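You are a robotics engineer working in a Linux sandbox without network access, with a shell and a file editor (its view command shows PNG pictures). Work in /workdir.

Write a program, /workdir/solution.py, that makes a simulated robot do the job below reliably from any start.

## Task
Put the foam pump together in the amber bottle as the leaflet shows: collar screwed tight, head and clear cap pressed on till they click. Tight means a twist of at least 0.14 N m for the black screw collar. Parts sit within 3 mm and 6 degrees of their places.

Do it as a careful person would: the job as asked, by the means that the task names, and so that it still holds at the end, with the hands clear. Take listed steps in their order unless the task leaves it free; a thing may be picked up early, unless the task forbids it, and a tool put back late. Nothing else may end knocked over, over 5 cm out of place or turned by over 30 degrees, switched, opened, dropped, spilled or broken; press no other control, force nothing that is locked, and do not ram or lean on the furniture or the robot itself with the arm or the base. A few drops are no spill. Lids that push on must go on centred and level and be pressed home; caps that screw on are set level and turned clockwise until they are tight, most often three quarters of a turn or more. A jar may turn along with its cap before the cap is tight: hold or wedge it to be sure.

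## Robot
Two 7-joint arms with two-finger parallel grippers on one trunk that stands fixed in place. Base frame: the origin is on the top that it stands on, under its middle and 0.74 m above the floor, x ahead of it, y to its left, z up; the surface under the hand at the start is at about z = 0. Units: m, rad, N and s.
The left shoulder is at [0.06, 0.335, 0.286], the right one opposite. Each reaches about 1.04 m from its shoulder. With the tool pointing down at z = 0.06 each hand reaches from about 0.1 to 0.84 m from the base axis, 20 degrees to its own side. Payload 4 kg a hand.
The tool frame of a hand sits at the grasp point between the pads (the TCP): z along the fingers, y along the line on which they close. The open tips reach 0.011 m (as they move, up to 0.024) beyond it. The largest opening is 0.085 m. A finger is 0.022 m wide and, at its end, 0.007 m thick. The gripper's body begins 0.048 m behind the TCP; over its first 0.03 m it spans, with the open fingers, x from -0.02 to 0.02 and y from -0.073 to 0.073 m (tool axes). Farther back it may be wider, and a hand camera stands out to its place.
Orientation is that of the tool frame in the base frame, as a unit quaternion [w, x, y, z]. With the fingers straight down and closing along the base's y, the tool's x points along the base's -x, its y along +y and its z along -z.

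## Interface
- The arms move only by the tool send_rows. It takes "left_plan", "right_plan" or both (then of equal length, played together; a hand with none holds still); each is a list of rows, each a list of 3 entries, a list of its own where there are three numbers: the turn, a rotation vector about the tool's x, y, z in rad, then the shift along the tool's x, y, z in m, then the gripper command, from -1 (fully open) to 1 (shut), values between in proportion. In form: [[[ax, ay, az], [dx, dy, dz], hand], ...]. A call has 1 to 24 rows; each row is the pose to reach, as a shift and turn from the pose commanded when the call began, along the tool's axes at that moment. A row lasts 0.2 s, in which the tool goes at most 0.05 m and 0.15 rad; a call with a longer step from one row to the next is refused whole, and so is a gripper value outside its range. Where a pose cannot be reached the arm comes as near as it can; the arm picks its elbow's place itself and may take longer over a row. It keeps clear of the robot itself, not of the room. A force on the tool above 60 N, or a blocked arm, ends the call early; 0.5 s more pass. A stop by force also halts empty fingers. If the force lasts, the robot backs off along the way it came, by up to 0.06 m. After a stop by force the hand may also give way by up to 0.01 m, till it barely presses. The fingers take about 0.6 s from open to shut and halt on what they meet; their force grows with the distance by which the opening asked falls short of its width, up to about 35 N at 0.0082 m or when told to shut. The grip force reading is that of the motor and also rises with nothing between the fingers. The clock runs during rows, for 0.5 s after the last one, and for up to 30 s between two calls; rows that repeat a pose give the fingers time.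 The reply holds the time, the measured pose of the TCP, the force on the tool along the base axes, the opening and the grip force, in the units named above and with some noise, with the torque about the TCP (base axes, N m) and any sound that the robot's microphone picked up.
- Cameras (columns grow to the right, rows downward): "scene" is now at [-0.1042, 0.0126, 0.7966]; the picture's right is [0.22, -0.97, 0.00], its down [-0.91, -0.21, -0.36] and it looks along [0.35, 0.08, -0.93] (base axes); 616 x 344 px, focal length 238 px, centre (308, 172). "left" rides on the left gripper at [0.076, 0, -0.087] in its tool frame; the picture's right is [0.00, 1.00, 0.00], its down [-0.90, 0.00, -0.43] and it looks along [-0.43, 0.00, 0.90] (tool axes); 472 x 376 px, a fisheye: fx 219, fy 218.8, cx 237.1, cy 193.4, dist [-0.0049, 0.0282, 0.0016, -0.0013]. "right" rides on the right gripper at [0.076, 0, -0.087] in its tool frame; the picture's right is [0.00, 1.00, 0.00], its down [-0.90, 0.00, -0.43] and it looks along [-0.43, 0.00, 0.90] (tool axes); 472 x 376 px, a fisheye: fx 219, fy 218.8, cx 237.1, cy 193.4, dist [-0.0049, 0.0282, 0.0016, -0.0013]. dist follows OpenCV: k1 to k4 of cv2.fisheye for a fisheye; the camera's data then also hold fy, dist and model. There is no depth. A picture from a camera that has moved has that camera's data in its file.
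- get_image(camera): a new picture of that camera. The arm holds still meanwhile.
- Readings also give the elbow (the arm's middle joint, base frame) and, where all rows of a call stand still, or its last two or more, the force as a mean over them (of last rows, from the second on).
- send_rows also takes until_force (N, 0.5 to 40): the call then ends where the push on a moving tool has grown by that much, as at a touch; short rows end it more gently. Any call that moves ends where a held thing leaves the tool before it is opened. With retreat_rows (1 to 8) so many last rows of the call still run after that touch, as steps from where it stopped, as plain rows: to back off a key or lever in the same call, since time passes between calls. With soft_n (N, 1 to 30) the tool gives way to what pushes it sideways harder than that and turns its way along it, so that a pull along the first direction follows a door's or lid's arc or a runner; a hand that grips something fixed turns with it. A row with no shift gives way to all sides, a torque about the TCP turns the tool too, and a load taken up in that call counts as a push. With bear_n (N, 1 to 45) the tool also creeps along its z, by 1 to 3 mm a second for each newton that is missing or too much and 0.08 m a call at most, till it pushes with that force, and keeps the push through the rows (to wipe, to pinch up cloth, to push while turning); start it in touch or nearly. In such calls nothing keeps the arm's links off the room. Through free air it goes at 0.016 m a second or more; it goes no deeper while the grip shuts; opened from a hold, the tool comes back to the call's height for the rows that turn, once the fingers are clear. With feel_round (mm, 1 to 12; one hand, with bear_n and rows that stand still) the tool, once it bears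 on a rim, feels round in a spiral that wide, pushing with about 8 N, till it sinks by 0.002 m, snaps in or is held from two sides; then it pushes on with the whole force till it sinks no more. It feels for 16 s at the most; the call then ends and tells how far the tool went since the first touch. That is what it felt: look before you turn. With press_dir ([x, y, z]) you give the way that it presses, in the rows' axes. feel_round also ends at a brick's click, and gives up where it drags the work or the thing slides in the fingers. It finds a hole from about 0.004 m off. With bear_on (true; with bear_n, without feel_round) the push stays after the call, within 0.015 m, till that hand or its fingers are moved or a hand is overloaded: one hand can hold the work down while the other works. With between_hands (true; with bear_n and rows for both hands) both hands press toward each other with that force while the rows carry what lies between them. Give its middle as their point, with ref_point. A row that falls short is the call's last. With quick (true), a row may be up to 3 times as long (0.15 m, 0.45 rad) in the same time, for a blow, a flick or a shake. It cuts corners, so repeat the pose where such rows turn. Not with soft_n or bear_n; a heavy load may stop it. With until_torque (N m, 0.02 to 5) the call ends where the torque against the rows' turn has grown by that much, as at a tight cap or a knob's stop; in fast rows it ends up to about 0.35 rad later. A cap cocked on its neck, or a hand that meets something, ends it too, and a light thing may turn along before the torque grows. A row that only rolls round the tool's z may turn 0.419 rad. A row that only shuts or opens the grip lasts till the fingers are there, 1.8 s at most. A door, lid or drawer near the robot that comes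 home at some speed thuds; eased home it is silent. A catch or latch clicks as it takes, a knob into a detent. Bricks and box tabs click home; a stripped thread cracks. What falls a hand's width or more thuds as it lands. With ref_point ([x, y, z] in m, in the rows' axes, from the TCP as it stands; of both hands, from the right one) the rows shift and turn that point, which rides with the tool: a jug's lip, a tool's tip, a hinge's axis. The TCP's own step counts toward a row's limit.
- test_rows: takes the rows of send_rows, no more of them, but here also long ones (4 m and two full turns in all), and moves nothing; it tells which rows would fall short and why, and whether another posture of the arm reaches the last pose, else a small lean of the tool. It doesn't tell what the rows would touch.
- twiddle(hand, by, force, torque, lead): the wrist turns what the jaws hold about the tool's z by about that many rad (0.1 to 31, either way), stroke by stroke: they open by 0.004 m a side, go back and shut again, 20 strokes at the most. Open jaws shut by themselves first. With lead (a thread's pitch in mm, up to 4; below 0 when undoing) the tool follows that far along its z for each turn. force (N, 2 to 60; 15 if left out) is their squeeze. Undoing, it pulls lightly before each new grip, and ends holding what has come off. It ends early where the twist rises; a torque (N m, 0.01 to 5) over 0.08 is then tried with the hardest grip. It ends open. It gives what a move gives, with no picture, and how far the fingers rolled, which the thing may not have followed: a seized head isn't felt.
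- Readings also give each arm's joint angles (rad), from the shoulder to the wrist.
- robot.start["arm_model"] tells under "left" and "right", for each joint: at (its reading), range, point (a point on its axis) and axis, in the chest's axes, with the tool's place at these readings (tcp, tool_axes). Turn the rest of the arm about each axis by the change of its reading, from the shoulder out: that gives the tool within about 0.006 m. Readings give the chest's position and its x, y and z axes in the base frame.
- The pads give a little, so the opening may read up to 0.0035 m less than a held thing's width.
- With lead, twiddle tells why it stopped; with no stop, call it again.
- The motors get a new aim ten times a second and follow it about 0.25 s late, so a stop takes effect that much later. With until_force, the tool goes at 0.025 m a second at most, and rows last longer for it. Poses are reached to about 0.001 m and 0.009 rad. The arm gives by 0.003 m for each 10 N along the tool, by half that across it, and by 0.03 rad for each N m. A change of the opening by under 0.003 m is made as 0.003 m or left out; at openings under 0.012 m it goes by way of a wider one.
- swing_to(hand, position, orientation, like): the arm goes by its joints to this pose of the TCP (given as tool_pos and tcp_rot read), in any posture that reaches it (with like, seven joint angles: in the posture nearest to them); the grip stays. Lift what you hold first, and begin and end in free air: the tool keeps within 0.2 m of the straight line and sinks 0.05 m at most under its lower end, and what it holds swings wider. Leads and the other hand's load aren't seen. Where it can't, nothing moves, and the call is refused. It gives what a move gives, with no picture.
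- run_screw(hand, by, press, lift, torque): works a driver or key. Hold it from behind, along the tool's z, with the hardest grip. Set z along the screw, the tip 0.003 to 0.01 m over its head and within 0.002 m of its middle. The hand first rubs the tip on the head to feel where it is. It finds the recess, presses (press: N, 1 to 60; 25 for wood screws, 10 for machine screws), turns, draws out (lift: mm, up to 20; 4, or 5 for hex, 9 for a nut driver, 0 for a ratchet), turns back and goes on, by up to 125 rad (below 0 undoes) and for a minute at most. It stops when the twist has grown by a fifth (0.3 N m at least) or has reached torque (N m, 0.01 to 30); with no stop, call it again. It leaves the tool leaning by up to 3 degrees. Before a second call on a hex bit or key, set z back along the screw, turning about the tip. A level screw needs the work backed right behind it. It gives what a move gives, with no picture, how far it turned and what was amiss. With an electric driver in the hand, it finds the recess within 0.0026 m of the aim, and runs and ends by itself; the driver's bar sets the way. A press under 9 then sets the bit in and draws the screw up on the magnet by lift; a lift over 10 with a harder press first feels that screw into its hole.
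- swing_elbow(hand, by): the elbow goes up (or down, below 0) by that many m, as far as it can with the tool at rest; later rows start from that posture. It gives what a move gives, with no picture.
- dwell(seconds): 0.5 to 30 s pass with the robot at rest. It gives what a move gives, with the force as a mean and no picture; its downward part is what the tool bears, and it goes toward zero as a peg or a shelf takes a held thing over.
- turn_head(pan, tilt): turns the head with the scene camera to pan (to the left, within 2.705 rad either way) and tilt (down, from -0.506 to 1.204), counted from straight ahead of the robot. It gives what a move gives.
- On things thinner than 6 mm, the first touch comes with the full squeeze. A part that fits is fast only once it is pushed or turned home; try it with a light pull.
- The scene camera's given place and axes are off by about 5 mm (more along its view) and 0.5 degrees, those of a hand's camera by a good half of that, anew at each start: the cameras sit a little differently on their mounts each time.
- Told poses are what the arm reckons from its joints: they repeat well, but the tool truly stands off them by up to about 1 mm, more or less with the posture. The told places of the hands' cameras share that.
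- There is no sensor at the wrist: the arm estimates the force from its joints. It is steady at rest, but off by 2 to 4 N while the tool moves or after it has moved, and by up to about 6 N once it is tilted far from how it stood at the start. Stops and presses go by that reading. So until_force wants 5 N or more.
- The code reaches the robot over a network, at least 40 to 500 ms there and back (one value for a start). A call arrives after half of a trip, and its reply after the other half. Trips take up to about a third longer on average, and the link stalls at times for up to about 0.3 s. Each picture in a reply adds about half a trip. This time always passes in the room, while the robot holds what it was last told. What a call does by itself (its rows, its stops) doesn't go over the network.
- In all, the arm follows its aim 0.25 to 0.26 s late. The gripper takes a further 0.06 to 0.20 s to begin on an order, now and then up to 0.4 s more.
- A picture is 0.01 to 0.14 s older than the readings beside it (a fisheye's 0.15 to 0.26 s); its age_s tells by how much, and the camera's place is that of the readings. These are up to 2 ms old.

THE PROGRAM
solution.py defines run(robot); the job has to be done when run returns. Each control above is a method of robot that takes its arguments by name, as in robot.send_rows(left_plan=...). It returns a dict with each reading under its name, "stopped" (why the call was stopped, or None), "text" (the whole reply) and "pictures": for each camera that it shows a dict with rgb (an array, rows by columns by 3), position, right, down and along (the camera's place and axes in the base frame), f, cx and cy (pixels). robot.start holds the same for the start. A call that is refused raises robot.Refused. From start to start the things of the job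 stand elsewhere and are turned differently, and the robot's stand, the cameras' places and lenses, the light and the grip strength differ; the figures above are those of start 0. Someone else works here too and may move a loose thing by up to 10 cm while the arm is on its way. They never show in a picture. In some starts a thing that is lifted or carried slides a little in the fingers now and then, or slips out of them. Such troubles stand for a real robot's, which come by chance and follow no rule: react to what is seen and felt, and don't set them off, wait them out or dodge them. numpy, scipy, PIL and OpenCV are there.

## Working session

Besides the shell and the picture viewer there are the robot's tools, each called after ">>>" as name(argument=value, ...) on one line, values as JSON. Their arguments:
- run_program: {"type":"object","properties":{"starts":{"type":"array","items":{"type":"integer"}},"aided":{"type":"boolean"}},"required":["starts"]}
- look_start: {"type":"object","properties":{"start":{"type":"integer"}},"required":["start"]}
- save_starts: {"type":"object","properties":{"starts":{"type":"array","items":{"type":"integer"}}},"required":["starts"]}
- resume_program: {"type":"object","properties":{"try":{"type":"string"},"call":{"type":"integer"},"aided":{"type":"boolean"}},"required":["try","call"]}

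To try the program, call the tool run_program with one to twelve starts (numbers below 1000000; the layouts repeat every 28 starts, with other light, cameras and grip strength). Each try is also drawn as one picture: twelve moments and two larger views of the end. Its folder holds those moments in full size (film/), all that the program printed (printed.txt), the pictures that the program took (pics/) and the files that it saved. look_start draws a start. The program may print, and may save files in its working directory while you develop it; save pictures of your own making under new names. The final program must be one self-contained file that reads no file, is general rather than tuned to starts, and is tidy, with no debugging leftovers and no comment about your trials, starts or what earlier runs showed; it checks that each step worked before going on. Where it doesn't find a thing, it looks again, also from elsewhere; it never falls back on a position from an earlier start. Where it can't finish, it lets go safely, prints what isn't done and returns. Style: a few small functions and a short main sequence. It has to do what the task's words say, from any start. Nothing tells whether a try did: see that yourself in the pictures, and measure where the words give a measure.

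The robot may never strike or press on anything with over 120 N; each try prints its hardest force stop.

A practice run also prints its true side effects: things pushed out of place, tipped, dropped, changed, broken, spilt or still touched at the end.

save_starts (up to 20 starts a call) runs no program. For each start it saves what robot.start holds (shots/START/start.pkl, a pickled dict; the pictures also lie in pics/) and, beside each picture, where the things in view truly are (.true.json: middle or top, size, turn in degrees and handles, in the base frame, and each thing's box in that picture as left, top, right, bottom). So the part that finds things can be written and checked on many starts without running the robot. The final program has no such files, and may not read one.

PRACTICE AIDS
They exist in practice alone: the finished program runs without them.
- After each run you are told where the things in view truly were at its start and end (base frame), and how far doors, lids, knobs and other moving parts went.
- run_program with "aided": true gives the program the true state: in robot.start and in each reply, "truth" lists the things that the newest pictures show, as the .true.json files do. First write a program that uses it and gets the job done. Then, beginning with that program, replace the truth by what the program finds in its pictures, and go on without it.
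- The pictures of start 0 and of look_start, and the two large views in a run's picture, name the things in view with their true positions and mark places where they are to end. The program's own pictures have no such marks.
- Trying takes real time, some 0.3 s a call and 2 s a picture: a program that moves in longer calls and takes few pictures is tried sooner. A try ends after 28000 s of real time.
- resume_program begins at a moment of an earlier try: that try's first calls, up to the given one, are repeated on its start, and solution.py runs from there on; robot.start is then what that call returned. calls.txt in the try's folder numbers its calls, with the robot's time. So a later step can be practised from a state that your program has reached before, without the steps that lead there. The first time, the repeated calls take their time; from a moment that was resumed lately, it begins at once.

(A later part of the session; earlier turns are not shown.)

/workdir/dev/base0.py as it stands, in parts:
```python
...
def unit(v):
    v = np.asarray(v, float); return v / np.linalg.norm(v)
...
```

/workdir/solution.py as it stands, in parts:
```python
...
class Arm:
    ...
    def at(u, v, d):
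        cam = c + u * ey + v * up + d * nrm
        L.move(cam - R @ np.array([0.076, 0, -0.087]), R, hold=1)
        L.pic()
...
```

>>> run_program(starts=[0], aided=true)

```text
start 0: the program ran to its end; ended at 58 s after 38 calls; force stops 0; side effects: none; picture: runs/004_start0/film.png
truly, at the start (base frame, m): amber bottle middle [0.168, 0.183, 0.057], turned -71.0 degrees; neck seal middle [0.112, 0.015, 0.026], turned -90.0 degrees; pump barrel middle [0.208, -0.236, 0.016], turned -108.0 degrees; pump spring middle [0.112, -0.055, 0.035], turned -90.0 degrees; teal piston middle [0.208, 0.049, 0.035], turned 17.0 degrees; yellow gauze insert middle [0.112, -0.125, 0.031], turned -90.0 degrees; black screw collar middle [0.192, -0.055, 0.028], turned -90.0 degrees; white pump head middle [0.114, -0.261, 0.015], turned -71.0 degrees; clear dust cap middle [0.192, -0.125, 0.036], turned -90.0 degrees; leaflet middle [0.405, 0.17, 0.133], turned -99.0 degrees
truly, at the end (base frame, m): amber bottle middle [0.168, 0.183, 0.057], turned -71.0 degrees; neck seal middle [0.112, 0.015, 0.026], turned -90.0 degrees; pump barrel middle [0.208, -0.236, 0.016], turned -108.0 degrees; pump spring middle [0.112, -0.055, 0.035], turned -90.0 degrees; teal piston middle [0.208, 0.049, 0.035], turned 17.0 degrees; yellow gauze insert middle [0.112, -0.125, 0.031], turned -90.0 degrees; black screw collar middle [0.192, -0.055, 0.028], turned -90.0 degrees; white pump head middle [0.114, -0.261, 0.015], turned -71.0 degrees; clear dust cap middle [0.192, -0.125, 0.036], turned -90.0 degrees; pump drying board middle [0.152, -0.09, 0.047], turned -90.0 degrees; leaflet middle [0.405, 0.17, 0.133], turned -99.0 degrees
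-0.22] w 0.0851 q [1.518 0.237 0.648 2.004 0.342 0.602 2.142] t 14.7 None []
left move [0.4044 0.322  0.1811] -> [0.4049 0.3221 0.1811] F [ 1.2 -0.9  1.7] T [ 0.1   0.25 -0.04] w 0.0851 q [ 1.585 -0.166  1.592  2.505  0.436  0.155  2.937] t 18.2 None []
left move [0.3887 0.2232 0.1811] -> [0.3889 0.2231 0.1811] F [1.2 1.5 0.2] T [-0.24  0.19 -0.28] w 0.0851 q [1.716 0.028 1.36  2.501 0.456 0.162 2.506] t 20.5 None []
left move [0.3731 0.1244 0.1811] -> [0.3729 0.1242 0.1809] F [ 1.3 -0.4  1. ] T [ 0.14  0.3  -0.17] w 0.0851 q [1.782 0.209 1.122 2.381 0.274 0.246 2.339] t 22.9 None []
left move [0.3574 0.0257 0.1811] -> [0.3573 0.0254 0.1812] F [1.4 0.9 1.1] T [-0.08  0.37 -0.19] w 0.0851 q [1.824 0.374 0.967 2.18  0.113 0.382 2.257] t 25.5 None []
left move [0.3636 0.3284 0.1368] -> [0.3631 0.2088 0.1553] F [ 0.6 -0.1 -0.3] T [-0.15  0.06 -0.25] w 0.0851 q [-0.572  0.508 -1.497  2.531  1.511  0.794  1.213] t 33.9 None []
left move [0.3479 0.2297 0.1368] -> [0.3468 0.1094 0.1556] F [2.3 3.1 1.1] T [-0.49  0.43 -0.22] w 0.0851 q [-0.021  0.541 -1.302  2.377  1.401  0.948  1.028] t 36.3 None []
left move [0.3323 0.1309 0.1368] -> [0.3309 0.0111 0.1551] F [2.  2.  1.5] T [-0.24  0.36 -0.22] w 0.0851 q [ 0.349  0.658 -1.183  2.155  1.342  1.112  0.976] t 38.8 None []
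left move [0.3166 0.0321 0.1368] -> [ 0.3154 -0.0878  0.1548] F [0.9 1.2 1. ] T [-0.21  0.17 -0.42] w 0.0851 q [ 0.606  0.791 -1.11   1.88   1.321  1.253  1.011] t 41.2 None []
left move [0.33 0.25 0.33] -> [0.3307 0.1299 0.349 ] F [-0.8  0.  -1.1] T [-0.04 -0.25 -0.01] w 0.0851 q [-0.41   0.642 -1.808  1.634  0.618  1.655  1.754] t 44.4 None []
right move [ 0.25 -0.1   0.2 ] -> [ 0.2493 -0.1001  0.1997] F [0.7 1.5 0.8] T [-0.14  0.2  -0.04] w 0.0851 q [-0.019  0.265 -1.07   2.093  0.291  0.939  1.93 ] t 46.9 None []
right move [ 0.25 -0.22  0.15] -> [ 0.2491 -0.2206  0.1506] F [2.4 0.8 1.1] T [0.01 0.6  0.06] w 0.0851 q [-0.49   0.164 -1.101  2.393  0.232  0.686  2.356] t 49.4 None []
right move [ 0.2  -0.22  0.15] -> [ 0.1994 -0.22    0.1503] F [ 2.1  1.9 -0.7] T [-0.2   0.49  0.47] w 0.0851 q [-0.396  0.494 -1.031  2.239  0.182  1.014  2.361] t 52.0 None []
right move [ 0.2  -0.1   0.15] -> [ 0.2001 -0.1001  0.15  ] F [ 0.1 -0.9  0.4] T [0.43 0.07 0.1 ] w 0.0851 q [ 0.012  0.607 -0.979  2.053  0.157  1.     2.073] t 54.3 None []
right move [0.2  0.   0.15] -> [0.1996 0.0005 0.1497] F [ 0.6 -0.7 -0.5] T [0.24 0.22 0.14] w 0.0851 q [ 0.291  0.717 -0.92   1.824  0.175  1.049  1.908] t 56.8 None []
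```

```bash
cd /workdir; ls runs/004_start0 runs/004_start0/*/; head -c 3500 runs/004_start0/printed.txt; cat runs/004_start0/calls.txt | head -20
```

```text
runs/004_start0:
calls.txt
film
film.png
pics
printed.txt
solution.py

runs/004_start0/film/:
00_0s.png
01_8s.png
02_13s.png
03_18s.png
04_23s.png
05_34s.png
06_34s.png
07_39s.png
08_44s.png
09_50s.png
10_55s.png
11_58s.png

runs/004_start0/pics/:
000_left.json
000_left.png
000_right.json
000_right.png
000_scene.json
000_scene.png
003_left.json
003_left.png
006_left.json
006_left.png
008_left.json
008_left.png
010_left.json
010_left.png
013_left.json
013_left.png
016_left.json
016_left.png
018_left.json
018_left.png
020_left.json
020_left.png
023_left.json
023_left.png
026_left.json
026_left.png
028_left.json
028_left.png
030_left.json
030_left.png
033_left.json
033_left.png
037_right.json
037_right.png
039_right.json
039_right.png
042_right.json
042_right.png
044_right.json
044_right.png
047_right.json
047_right.png
['Refused', 'start']
left move [0.33 0.17 0.33] -> [0.3302 0.1705 0.3299] F [ 2.7 -0.9  0.7] T [ 0.02  0.55 -0.05] w 0.0851 q [-0.065 -0.363 -0.569  2.129 -0.03   0.841  2.796] t 1.7 None []
t: 1.7
left_tool_pos: [0.3302, 0.1705, 0.3299]
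left_tcp_rot: [0.25, 0.077, 0.965, -0.021]
left_contact_force: [2.7, -0.9, 0.7]
left_wrist_torque: [0.02, 0.55, -0.05]
left_grip_width: 0.0851
left_grasp_force: 0.0
left_joint angles: [-0.065, -0.363, -0.569, 2.129, -0.03, 0.841, 2.796]
left_elbow: [-0.0929, 0.326, 0.6781]
right_tool_pos: [0.488, -0.239, 0.2997]
right_tcp_rot: [0.0, 0.0, 1.0, 0.0]
right_contact_force: [-0.1, 0.4, -0.3]
right_wrist_torque: [-0.07, 0.01, 0.04]
right_grip_width: 0.0851
right_grasp_force: 0.0
right_joint angles: [-0.41, 0.482, -0.972, 1.473, 0.4, 1.396, 2.566]
right_elbow: [0.231, -0.4131, 0.6611]
left joints allow a turn about the tool's z of: [0.698, -2.793]
chest position: [-0.0001, -0.0, 0.2858]
chest axes: [[1.0, 0.0001, 0.0], [-0.0001, 1.0, 0.0], [0.0, 0.0, 1.0]]
head pan, tilt: [0.223, 1.201]
dict_keys(['stopped', 'text', 't', 'left_tool_pos', 'left_tcp_rot', 'left_contact_force', 'left_wrist_torque', 'left_grip_width', 'left_grasp_force', 'left_joint angles', 'left_elbow', 'right_tool_pos', 'right_tcp_rot', 'right_contact_force', 'right_wrist_torque', 'right_grip_width', 'right_grasp_force', 'right_joint angles', 'right_elbow', "left joints allow a turn about the tool's z of", 'chest position', 'chest axes', 'head pan, tilt', 'truth', 'pictures'])
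left move [0.3071 0.1855 0.2306] -> [0.3066 0.1855 0.2306] F [ 2.4 -0.4  2.2] T [ 0.04  0.46 -0.1 ] w 0.0851 q [-0.084 -0.291 -0.695  2.435  0.077  0.483  2.608] t 3.4 None []
left move [0.4424 0.3159 0.2392] -> [0.4431 0.3155 0.2395] F [ 0.3 -0.1  1.3] T [-0.08 -0.01 -0.14] w 0.0851 q [ 1.309 -0.166  1.243  2.29   0.234  0.417  3.081] t 7.5 None []
left move [0.4268 0.2172 0.2392] -> [0.4265 0.2169 0.2393] F [1.5 0.5 0.1] T [-0.12  0.26 -0.22] w 0.0851 q [ 1.293 -0.065  0.883  2.283  0.393  0.44   2.587] t 9.9 None []
left move [0.4111 0.1184 0.2392] -> [0.4112 0.1176 0.239 ] F [ 2.3  1.3 -0.7] T [-0.24  0.35 -0.22] w 0.0851 q [1.391 0.073 0.7   2.18  0.428 0.511 2.265] t 12.3 None []
left move [0.3955 0.0196 0.2392] -> [0.3951 0.0197 0.2394] F [2.1 0.8 1.1] T [-0.16  0.4  -0.22] w 0.0851 q [1.518 0.237 0.648 2.004 0.342 0.602 2.142] t 14.7 None []
left move [0.4044 0.322  0.1811] -> [0.4049 0.3221 0.1811] F [ 1.2 -0.9  1.7] T [ 0.1   0.25 -0.04] w 0.0851 q [ 1.585 -0.166  1.592  2.505  0.436  0.155  2.937] t 18.2 None []
left move [0.3887 0.2232 0.1811] -> [0.3889 0.2231 0.1811] F [1.2 1.5 0.2] T [-0.24  0.19 -0.28] w 0.0851 q [1.716 0.028 1.36  2.501 0.456 0.162 2.506] t 20.5 None []
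left move [0.3731 0.1244 0.1811] -> [0.3729 0.1242 0.1809] F [ 1.3 -0.4  1. ] T [ 0.14  0.3  -0.17] w 0.0851 q [1.782 0.209 1.122 2.381 0.274 0.246 2.339] t 22.9 None []
left move [0.3574 0.0257 0.1811] -> [0.3573 0.0254 0.1812] F [1.4 0.9 1.1] T [-0.08  0.37 -0.19] w 0.0851 q [1.824 0.374 0.967 2.18  0.113 0.382 2.257] t 25.5 None []
left move [0.3636 0.3284 0.1368] -> [0.3631 0.2088 0.1553] F [ 0.6 -0.1 -0.3] T [-0.15  0.06 -0.25] w 0.0851 q [-0.572  0.508 -1.497  2.531  1.511  0.794  1.213] t 33.9 None []
left move [0.3479 0.2297 0.1368] -> [0.3468 0.1094 0.1556] F [2.3 3.1 1.1] T [-0.49  0.43 -0.22] w 0.0851 q [-0.021  0.541 -1.302  2.377  1.401  0.948  1.028] t 36.3 None []
left move [0.3323 0.1309 0.1368] -> [0.3309 0.0111 0.1551] F [2.  2.  1.5] T [-0.24  0.36 -0.22] w 0.0851 q [ 0.31 1.7 s send_rows
2 3.4 s send_rows
3 3.9 s get_image
4 7.5 s send_rows
5 8.0 s get_image
6 9.9 s send_rows
7 10.3 s get_image
8 12.3 s send_rows
9 12.8 s get_image
10 14.7 s send_rows
11 15.1 s get_image
12 18.2 s send_rows
13 18.6 s get_image
14 20.5 s send_rows
15 21.0 s get_image
16 22.9 s send_rows
17 23.4 s get_image
18 25.5 s send_rows
19 25.9 s get_image
20 33.9 s send_rows
```

View /workdir/runs/004_start0/film.png

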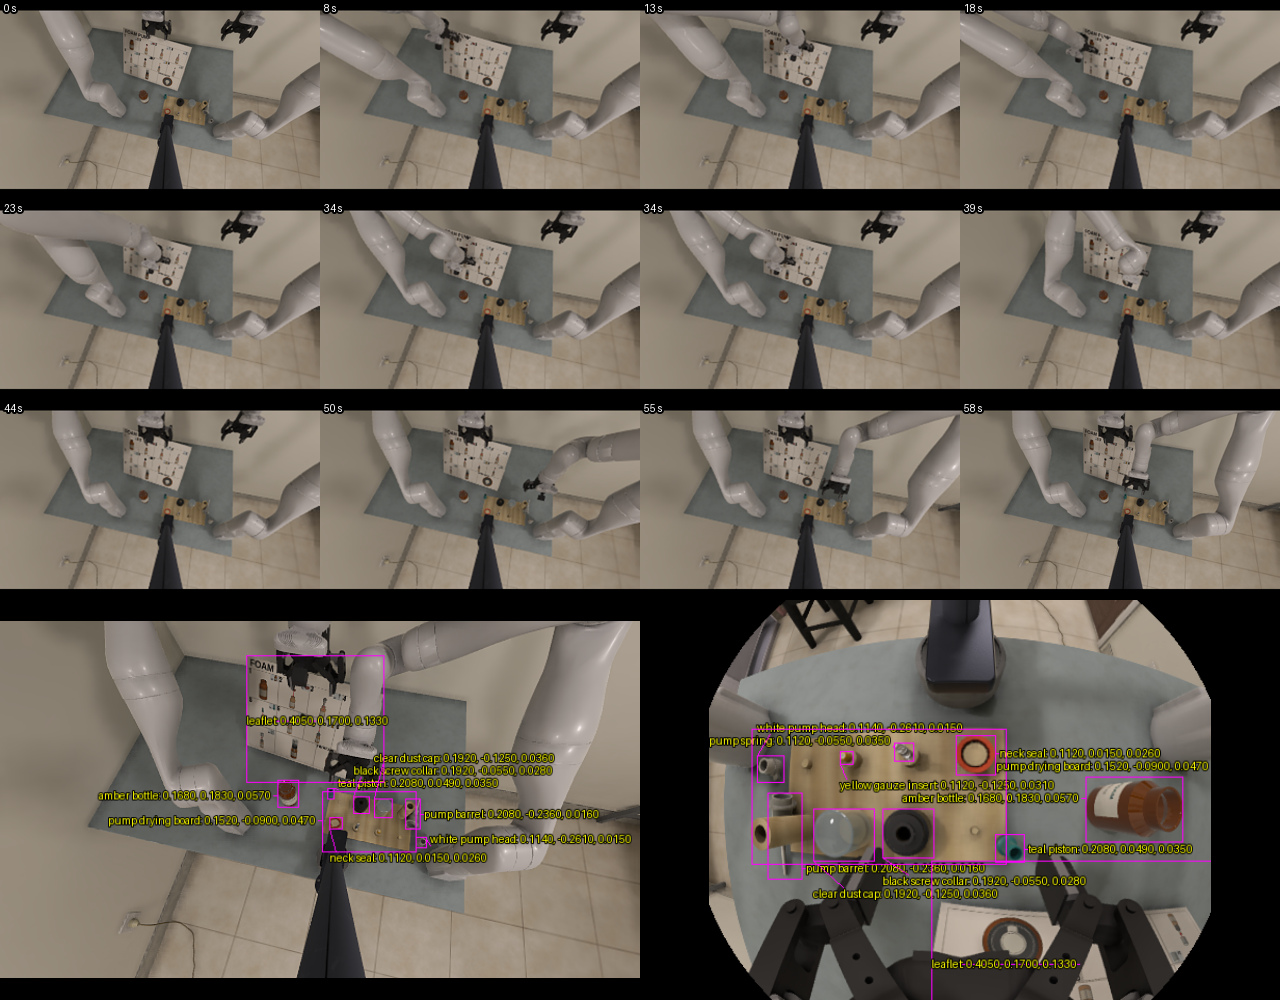

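```bash
cd /workdir; cat > dev/mont.py <<'EOF'
import sys, cv2, numpy as np, argparse
ap=argparse.ArgumentParser(); ap.add_argument('out'); ap.add_argument('files',nargs='+'); ap.add_argument('-c',type=int,default=3); ap.add_argument('-s',type=float,default=1); ap.add_argument('-r',action='store_true'); ap.add_argument('--crop',type=int,nargs=4); ap.add_argument('-g',type=float,default=1)
a=ap.parse_args()
ims=[]
for f in a.files:
    im=cv2.imread(f)
    if a.crop: im=im[a.crop[1]:a.crop[3],a.crop[0]:a.crop[2]]
    if a.r: im=im[::-1,::-1].copy()
    if a.g!=1: im=(255*(im/255.)**a.g).astype(np.uint8)
    im=cv2.resize(im,None,fx=a.s,fy=a.s,interpolation=cv2.INTER_CUBIC if a.s>1 else cv2.INTER_AREA)
    p=f.split('/'); lab=p[-1].replace('.png','')
    if len(p)>2: lab=p[-3][-12:]+' '+lab
    cv2.putText(im,lab,(3,12),0,0.42,(0,255,255),1)
    ims.append(im)
h=max(i.shape[0] for i in ims); w=max(i.shape[1] for i in ims)
rows=(len(ims)+a.c-1)//a.c
M=np.zeros((rows*h,a.c*w,3),np.uint8)
for k,im in enumerate(ims):
    y,x=k//a.c*h,k%a.c*w; M[y:y+im.shape[0],x:x+im.shape[1]]=im
cv2.imwrite(a.out,M)
EOF
cd runs/004_start0/pics; python3 /workdir/dev/mont.py /workdir/pics/a.png 003_left.png -c 1 -s 3 -r; python3 /workdir/dev/mont.py /workdir/pics/b.png 006_left.png 008_left.png 010_left.png 013_left.png -c 2 -s 2 -r;  python3 /workdir/dev/mont.py /workdir/pics/c.png 016_left.png 018_left.png 020_left.png 023_left.png -c 2 -s 2 -r; python3 /workdir/dev/mont.py /workdir/pics/d.png 026_left.png 028_left.png 030_left.png 033_left.png -c 2 -s 2 -r
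```

```text
(no output)
```

View /workdir/pics/a.png

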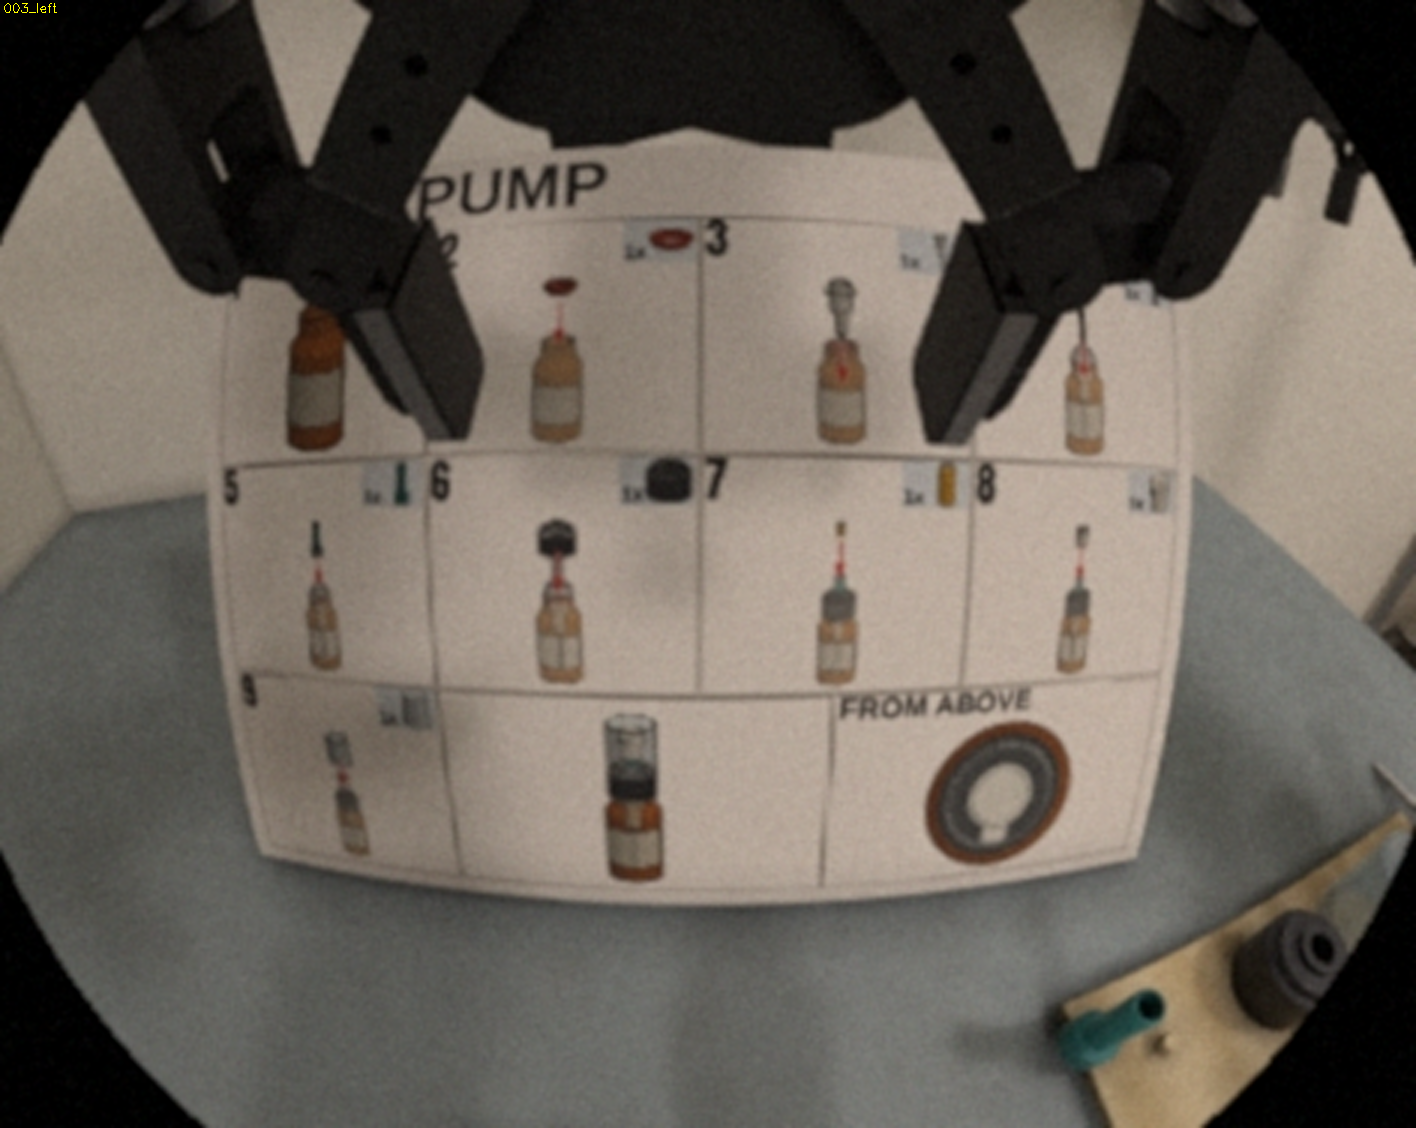

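View /workdir/pics/c.png

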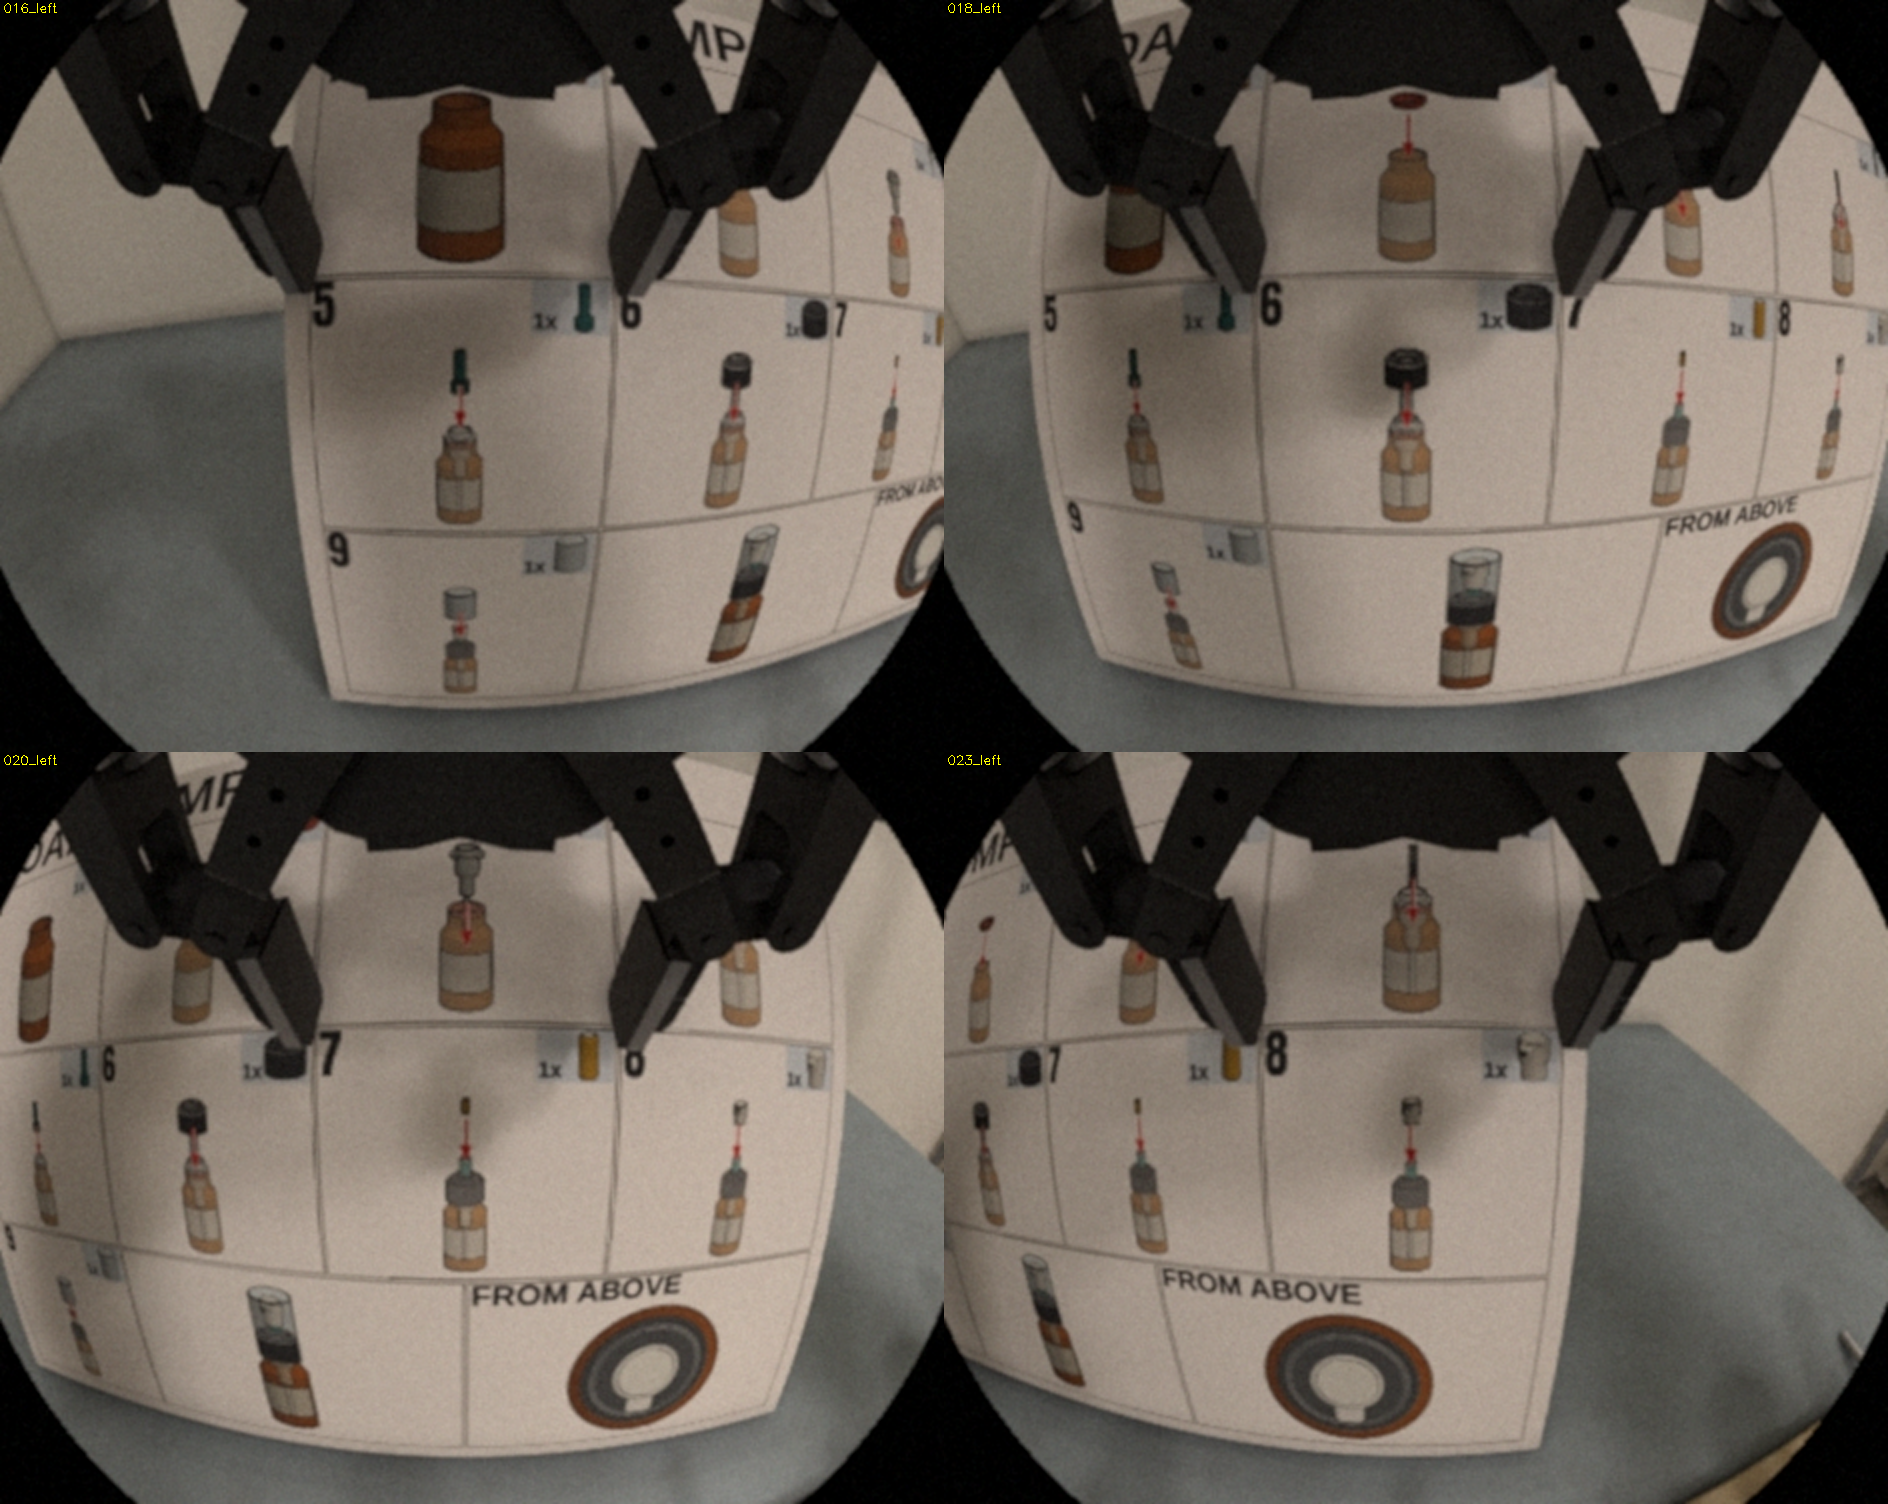

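```bash
cd /workdir/runs/004_start0/pics; python3 /workdir/dev/mont.py /workdir/pics/a.png 042_right.png 044_right.png 047_right.png 039_right.png -c 2 -s 2 
```

```text
(no output)
```

View /workdir/pics/a.png

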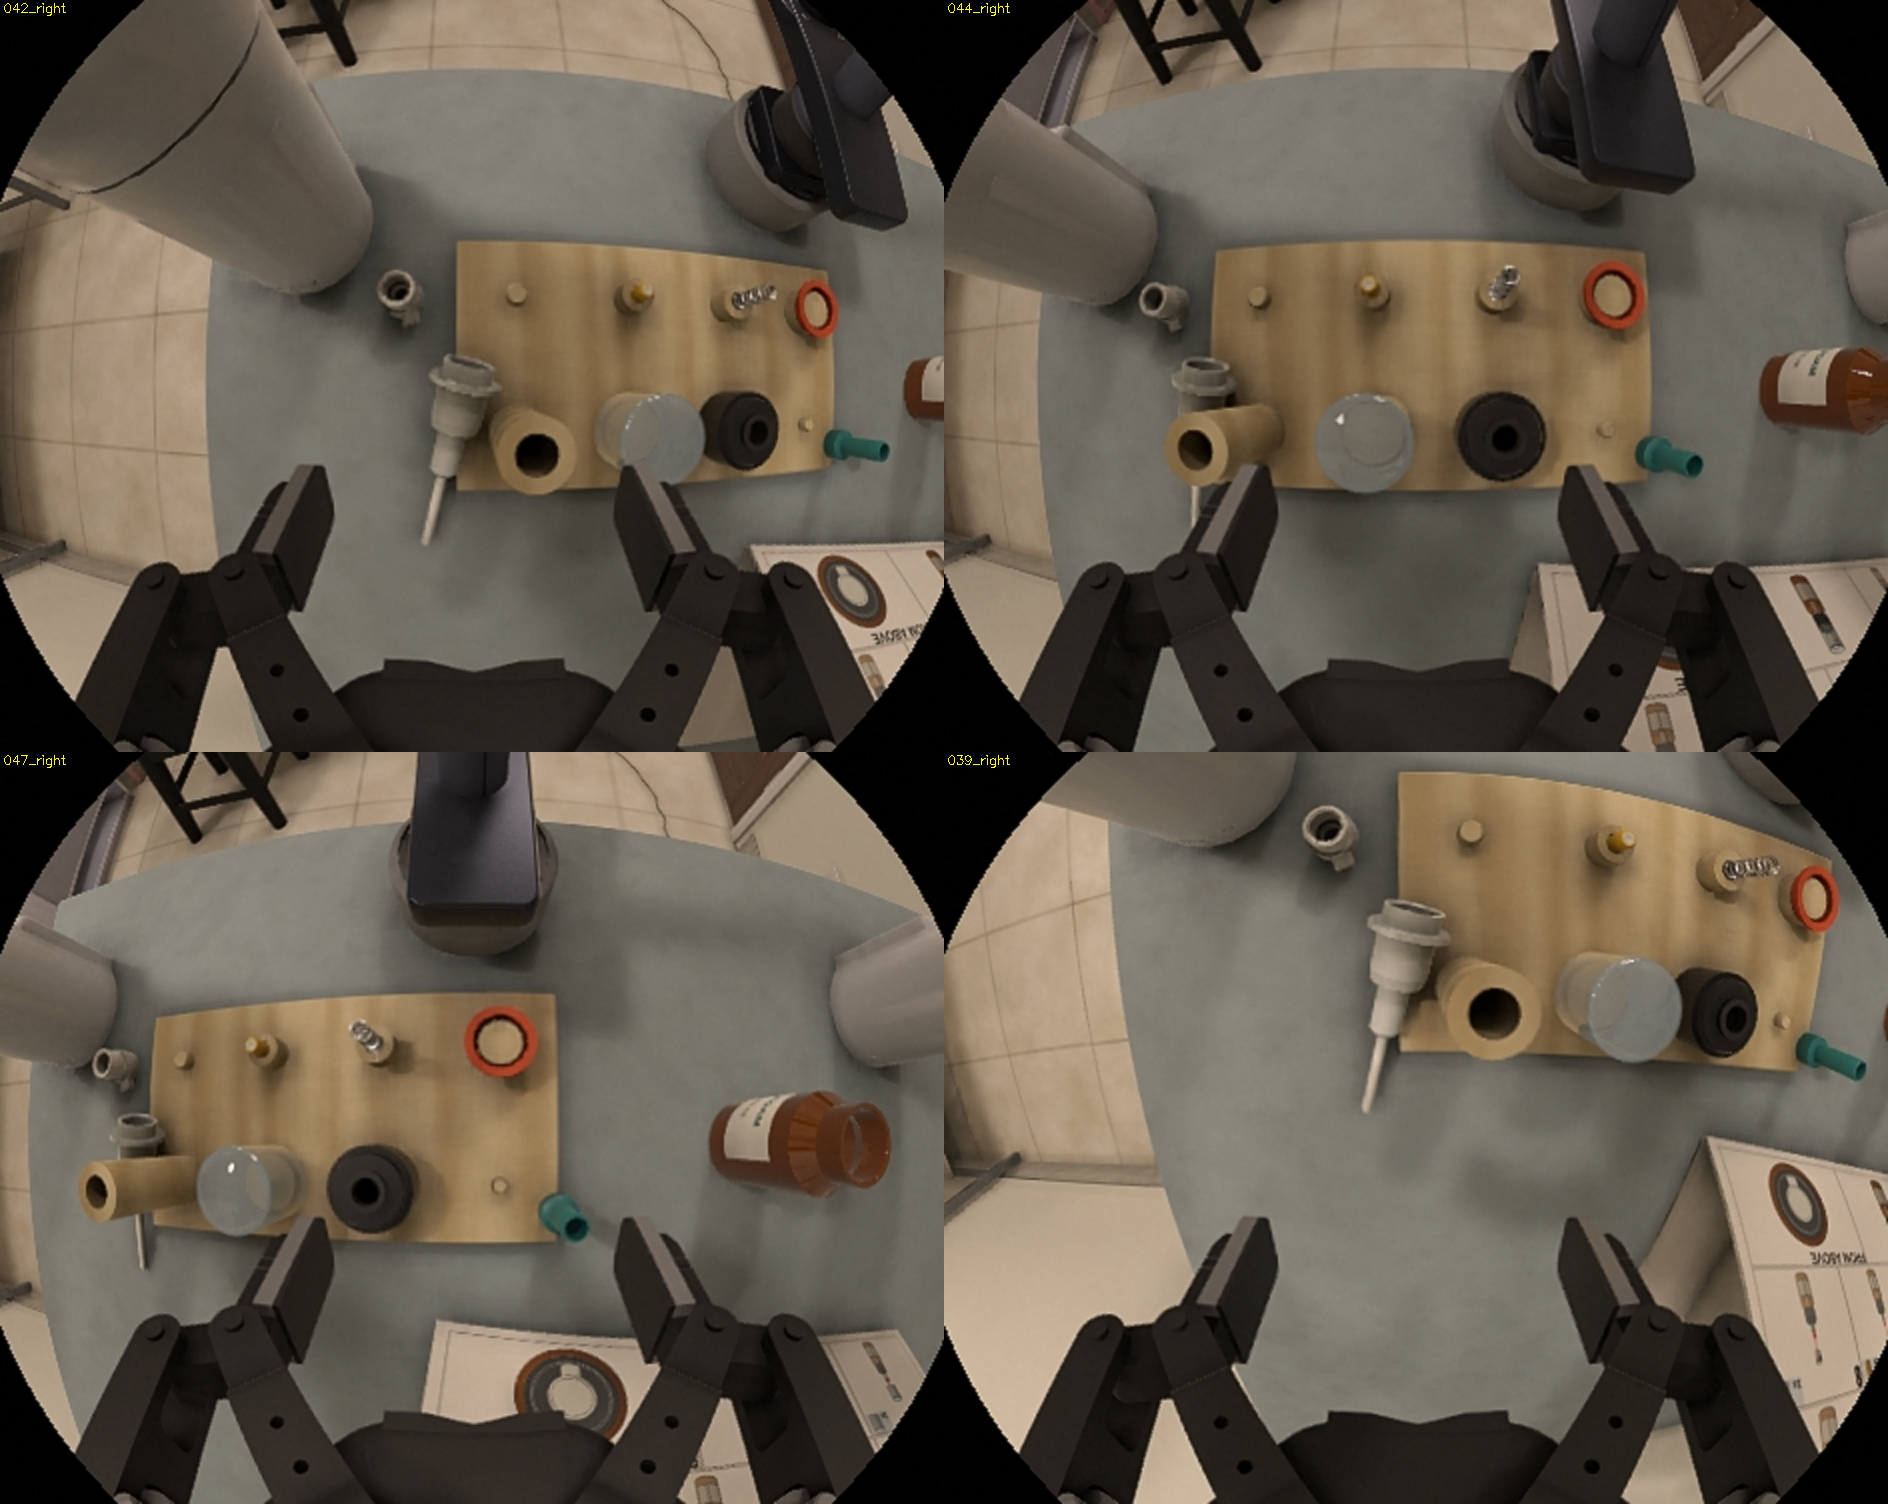

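```bash
cd /workdir
python3 -c "
import pickle,numpy as np
np.set_printoptions(precision=4,suppress=True)
from scipy.spatial.transform import Rotation as Rot
for s in (0,4,7):
  st=pickle.load(open(f'shots/{s}/start.pkl','rb'))
  for side in ('left','right'):
    m=st['arm_model'][side]
    P=np.array(m['point']);A=np.array(m['axis']);A/=np.linalg.norm(A,axis=1)[:,None];at=np.array(m['at'])
    R=np.eye(3);t=np.zeros(3);P0=[];A0=[]
    for i in range(7):
        P0.append(R@P[i]+t);A0.append(R@A[i])
        Ri=Rot.from_rotvec(-at[i]*A[i]).as_matrix()
        t=t+R@(P[i]-Ri@P[i]);R=R@Ri
    print(s,side);print(np.hstack([P0,A0]));print(R@m['tcp']+t);print((R@np.array(m['tool_axes']).T).ravel())
" | head -60; python3 -c "
import json
for s in (13,14):
    d=json.load(open(f'shots/{s}/pics/000_scene.true.json'))
    for t in d['things']:
        print(s,'%-22s'%t['name'], t['centre'], t['yaw'], t['tilt'], t['foot_top_z'])
"
```

```text
0 left
[[ 0.06    0.33   -0.1283  0.      0.     -1.    ]
 [ 0.06    0.3354  0.     -0.0001  1.      0.    ]
 [ 0.06    0.3418  0.2104 -0.0001 -0.      1.    ]
 [ 0.06    0.3353  0.4207 -0.      1.     -0.    ]
 [ 0.0599  0.3289  0.6292  0.0001 -0.      1.    ]
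 [ 0.06    0.3288  0.7351  0.0001  1.      0.    ]
 [ 0.06    0.3286  0.9025  0.      0.      1.    ]]
[0.06   0.3285 1.0446]
[-1.     -0.0001  0.      0.0001 -1.      0.      0.      0.      1.    ]
0 right
[[ 0.06   -0.33   -0.1283  0.      0.      1.    ]
 [ 0.06   -0.3353  0.      0.      1.      0.    ]
 [ 0.06   -0.3418  0.2104 -0.      0.     -1.    ]
 [ 0.06   -0.3354  0.4208  0.0001  1.      0.    ]
 [ 0.06   -0.329   0.6292 -0.0001 -0.     -1.    ]
 [ 0.06   -0.3288  0.7352  0.0002  1.      0.    ]
 [ 0.06   -0.3287  0.9026 -0.0001  0.0001 -1.    ]]
[ 0.06   -0.3287  1.0447]
[-1.     -0.0001  0.0001  0.0001 -1.     -0.0001  0.0001 -0.0001  1.    ]
4 left
[[ 0.06    0.33   -0.1283  0.      0.     -1.    ]
 [ 0.06    0.3353  0.      0.0001  1.      0.    ]
 [ 0.06    0.3418  0.2104 -0.0001 -0.      1.    ]
 [ 0.06    0.3354  0.4207  0.0001  1.      0.0001]
 [ 0.0599  0.329   0.6292 -0.0001 -0.0001  1.    ]
 [ 0.0599  0.3289  0.735   0.0001  1.      0.    ]
 [ 0.0598  0.3286  0.9025 -0.0002  0.      1.    ]]
[0.0597 0.3287 1.0445]
[-1.     -0.0002 -0.0002  0.0002 -1.      0.     -0.0002  0.      1.    ]
4 right
[[ 0.06   -0.33   -0.1283  0.      0.      1.    ]
 [ 0.06   -0.3354  0.     -0.0001  1.      0.    ]
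 [ 0.06   -0.3418  0.2104 -0.     -0.     -1.    ]
 [ 0.06   -0.3354  0.4208 -0.0001  1.      0.    ]
 [ 0.06   -0.3291  0.6292 -0.0001  0.0001 -1.    ]
 [ 0.06   -0.3289  0.7352 -0.0001  1.      0.0001]
 [ 0.06   -0.3287  0.9027 -0.0002  0.0001 -1.    ]]
[ 0.0599 -0.3287  1.0447]
[-1.      0.      0.0002 -0.     -1.     -0.0001  0.0002 -0.0001  1.    ]
7 left
[[ 0.06    0.33   -0.1283  0.      0.     -1.    ]
 [ 0.06    0.3354 -0.      0.      1.      0.    ]
 [ 0.06    0.3418  0.2104  0.0001 -0.      1.    ]
 [ 0.0601  0.3354  0.4208  0.0001  1.     -0.    ]
 [ 0.0601  0.329   0.6292  0.0001  0.      1.    ]
 [ 0.0601  0.3289  0.7352  0.      1.      0.    ]
 [ 0.0601  0.3286  0.9026  0.0001 -0.0001  1.    ]]
[0.0602 0.3286 1.0447]
[-1.     -0.0001  0.0001  0.0001 -1.     -0.0001  0.0001 -0.0001  1.    ]
7 right
[[ 0.06   -0.33   -0.1283  0.      0.      1.    ]
 [ 0.06   -0.3354  0.     -0.      1.      0.    ]
 [ 0.06   -0.3417  0.2104  0.     -0.     -1.    ]
 [ 0.06   -0.3353  0.4208  0.0001  1.      0.    ]
 [ 0.0599 -0.329   0.6292 -0.      0.     -1.    ]
 [ 0.06   -0.3288  0.7352  0.0002  1.      0.    ]
 [ 0.06   -0.3286  0.9026 -0.0001  0.0001 -1.    ]]
[ 0.0601 -0.3287  1.0447]
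[-1.     -0.0001  0.0001  0.0001 -1.     -0.0001  0.0001 -0.0001  1.    ]
13 amber bottle           [0.185, 0.135, 0.057] -69.0 0 [0.0, 0.113]
13 neck seal              [0.112, 0.015, 0.026] -90.0 0 [0.021, 0.03]
13 pump barrel            [0.161, -0.243, 0.016] -153.0 76 [-0.021, 0.053]
13 pump spring            [0.112, -0.055, 0.035] -90.0 0 [0.009, 0.061]
13 teal piston            [0.219, 0.042, 0.035] -179.0 0 [0.009, 0.061]
13 yellow gauze insert    [0.112, -0.125, 0.031] -90.0 0 [0.021, 0.041]
13 black screw collar     [0.226, -0.028, 0.028] -52.0 0 [0.009, 0.046]
13 white pump head        [0.058, -0.178, 0.014] -34.0 88 [-0.006, 0.034]
13 clear dust cap         [0.192, -0.125, 0.036] -90.0 0 [0.009, 0.062]
13 leaflet                [0.41, 0.257, 0.133] -91.0 0 [0.0, 0.265]
13 pump drying board      [0.152, -0.09, 0.047] -90.0 0 [0.0, 0.093]
14 amber bottle           [0.152, 0.178, 0.057] -112.0 0 [0.0, 0.113]
14 neck seal              [0.112, 0.015, 0.026] -90.0 0 [0.021, 0.03]
14 pump barrel            [0.192, -0.195, 0.072] -90.0 0 [0.013, 0.131]
14 pump spring            [0.112, -0.055, 0.035] -90.0 0 [0.009, 0.061]
14 teal piston            [0.218, 0.006, 0.035] -45.0 0 [0.009, 0.061]
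14 yellow gauze insert    [0.112, -0.125, 0.031] -90.0 0 [0.021, 0.041]
14 black screw collar     [0.192, -0.055, 0.028] -90.0 0 [0.009, 0.046]
14 white pump head        [0.058, -0.148, 0.013] -129.0 90 [-0.002, 0.028]
14 clear dust cap         [0.192, -0.125, 0.036] -90.0 0 [0.009, 0.062]
14 leaflet                [0.418, 0.293, 0.133] -104.0 0 [0.0, 0.265]
```

```bash
cd /workdir; cat > dev/kin0.py <<'EOF'

def cross_mat(a):
    return np.array([[0, -a[2], a[1]], [a[2], 0, -a[0]], [-a[1], a[0], 0]])
def turns(axis, angles):
    K = cross_mat(axis); a = np.asarray(angles, float)[..., None, None]
    return np.eye(3) + np.sin(a) * K + (1 - np.cos(a)) * (K @ K)

class Chain:
    def __init__(s, start, side):
        m = start['arm_model'][side]
        R, t = np.eye(3), np.array(start['chest position'], float)
        s.points, s.axes = [], []
        for point, axis, at in zip(np.array(m['point']), np.array(m['axis']), m['at']):
            s.points.append(R @ point + t); s.axes.append(unit(R @ axis))
            back = turns(unit(axis), -at)
            t, R = t + R @ (point - back @ point), R @ back
        s.tcp = R @ m['tcp'] + t
        s.tool = Rot.from_matrix(R @ np.array(m['tool_axes']).T).as_matrix()
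        s.lo, s.hi = np.array(m['range']).T
    def forward(s, q):
        q = np.atleast_2d(q)
        R = np.tile(np.eye(3), (len(q), 1, 1)); t = np.zeros((len(q), 3))
        P, A = [], []
        for i in range(7):
            P.append(R @ s.points[i] + t); A.append(R @ s.axes[i])
            R = R @ turns(s.axes[i], q[:, i]); t = P[-1] - R @ s.points[i]
        return R @ s.tcp + t, R @ s.tool, np.stack(P, 1), np.stack(A, 1)
    def follow(s, q, p, R, steps=4):
        q = np.atleast_2d(q).copy()
        for k in range(steps + 1):
            tp, tR, P, A = s.forward(q)
            e = np.hstack([p - tp, 0.3 * Rot.from_matrix(R @ tR.transpose(0, 2, 1)).as_rotvec()])
            if k == steps: break
            J = np.concatenate([np.cross(A, tp[:, None] - P), 0.3 * A], 2)
            dq = (J @ np.linalg.solve(J.transpose(0, 2, 1) @ J + 1e-5 * np.eye(6), e[..., None]))[..., 0]
            q += np.clip(dq, -0.4, 0.4)
        return q, np.linalg.norm(e, axis=1)
    def postures(s, p, R, swivels=np.linspace(-1.5, 1.5, 13)):
        sh = s.points[1]; l1 = s.points[3][2] - sh[2]; l2 = s.points[5][2] - s.points[3][2]; l3 = s.tcp[2] - s.points[5][2]
        w = p - l3 * R[:, 2] - sh; d = np.linalg.norm(w)
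        c = (d * d - l1 * l1 - l2 * l2) / (2 * l1 * l2)
        if not -0.86 < c < 0.995: return np.zeros((0, 7))
        bend = np.arccos(c); u = w / d
        side = unit(np.cross([0, 0, 1], u))
        lean = np.arctan2(l2 * np.sin(bend), l1 + l2 * c)
        y = turns(u, swivels) @ side
        z = np.cos(lean) * u + np.sin(lean) * np.cross(u, y)
        upper = np.stack([np.cross(y, z), y, z], 2)
        fore = upper @ turns([0, 1, 0], bend)
        a = Rot.from_matrix(upper).as_euler('ZYZ'); b = Rot.from_matrix(fore.transpose(0, 2, 1) @ R @ s.tool.T).as_euler('ZYZ')
        flip = lambda e: e * [1, -1, 1] + [np.pi, 0, np.pi]
        q = np.vstack([np.hstack([i, np.full((len(a), 1), bend), j]) for i in (a, flip(a)) for j in (b, flip(b))])
        q = q * np.sign(np.sum(s.axes, 1))
        q, e = s.follow(q, p, R)
        q = (q + np.pi) % (2 * np.pi) - np.pi
        return q[(e < 5e-4) & (q > s.lo + 0.03).all(1) & (q < s.hi - 0.03).all(1)]
EOF
cat dev/base0.py dev/kin0.py > dev/t.py; cat >> dev/t.py <<'EOF'
import time
np.set_printoptions(precision=3,suppress=True,linewidth=150)
st=pickle.load(open('shots/0/start.pkl','rb'))
for side in ('left','right'):
    c=Chain(st,side)
    p,R,P,A=c.forward(st[side+'_joint angles']); print(p,st[side+'_tool_pos'])
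    t=time.time();q=c.postures(p[0],R[0]);print(time.time()-t,len(q)); 
    print(q[np.argsort(np.abs(q-st[side+'_joint angles']).sum(1))[:2]],st[side+'_joint angles'])
print(c.forward([0.291,0.717,-0.92,1.824,0.175,1.049,1.908])[0])
EOF
python3 dev/t.py
```

```text
[[0.434 0.151 0.293]] [0.434, 0.1508, 0.2933]
0.003081798553466797 45
[[-0.028  0.342 -0.653  1.567  0.212  1.307  2.49 ]
 [-0.268  0.47  -1.081  1.559  0.42   1.368  2.288]] [-0.044, 0.347, -0.677, 1.566, 0.222, 1.309, 2.48]
[[ 0.488 -0.24   0.299]] [0.4881, -0.2392, 0.2998]
0.002116680145263672 47
[[-0.429  0.496 -1.009  1.472  0.421  1.404  2.547]
 [-0.526  0.631 -1.299  1.469  0.607  1.495  2.377]] [-0.412, 0.482, -0.972, 1.473, 0.4, 1.396, 2.566]
[[0.199 0.    0.15 ]]
```

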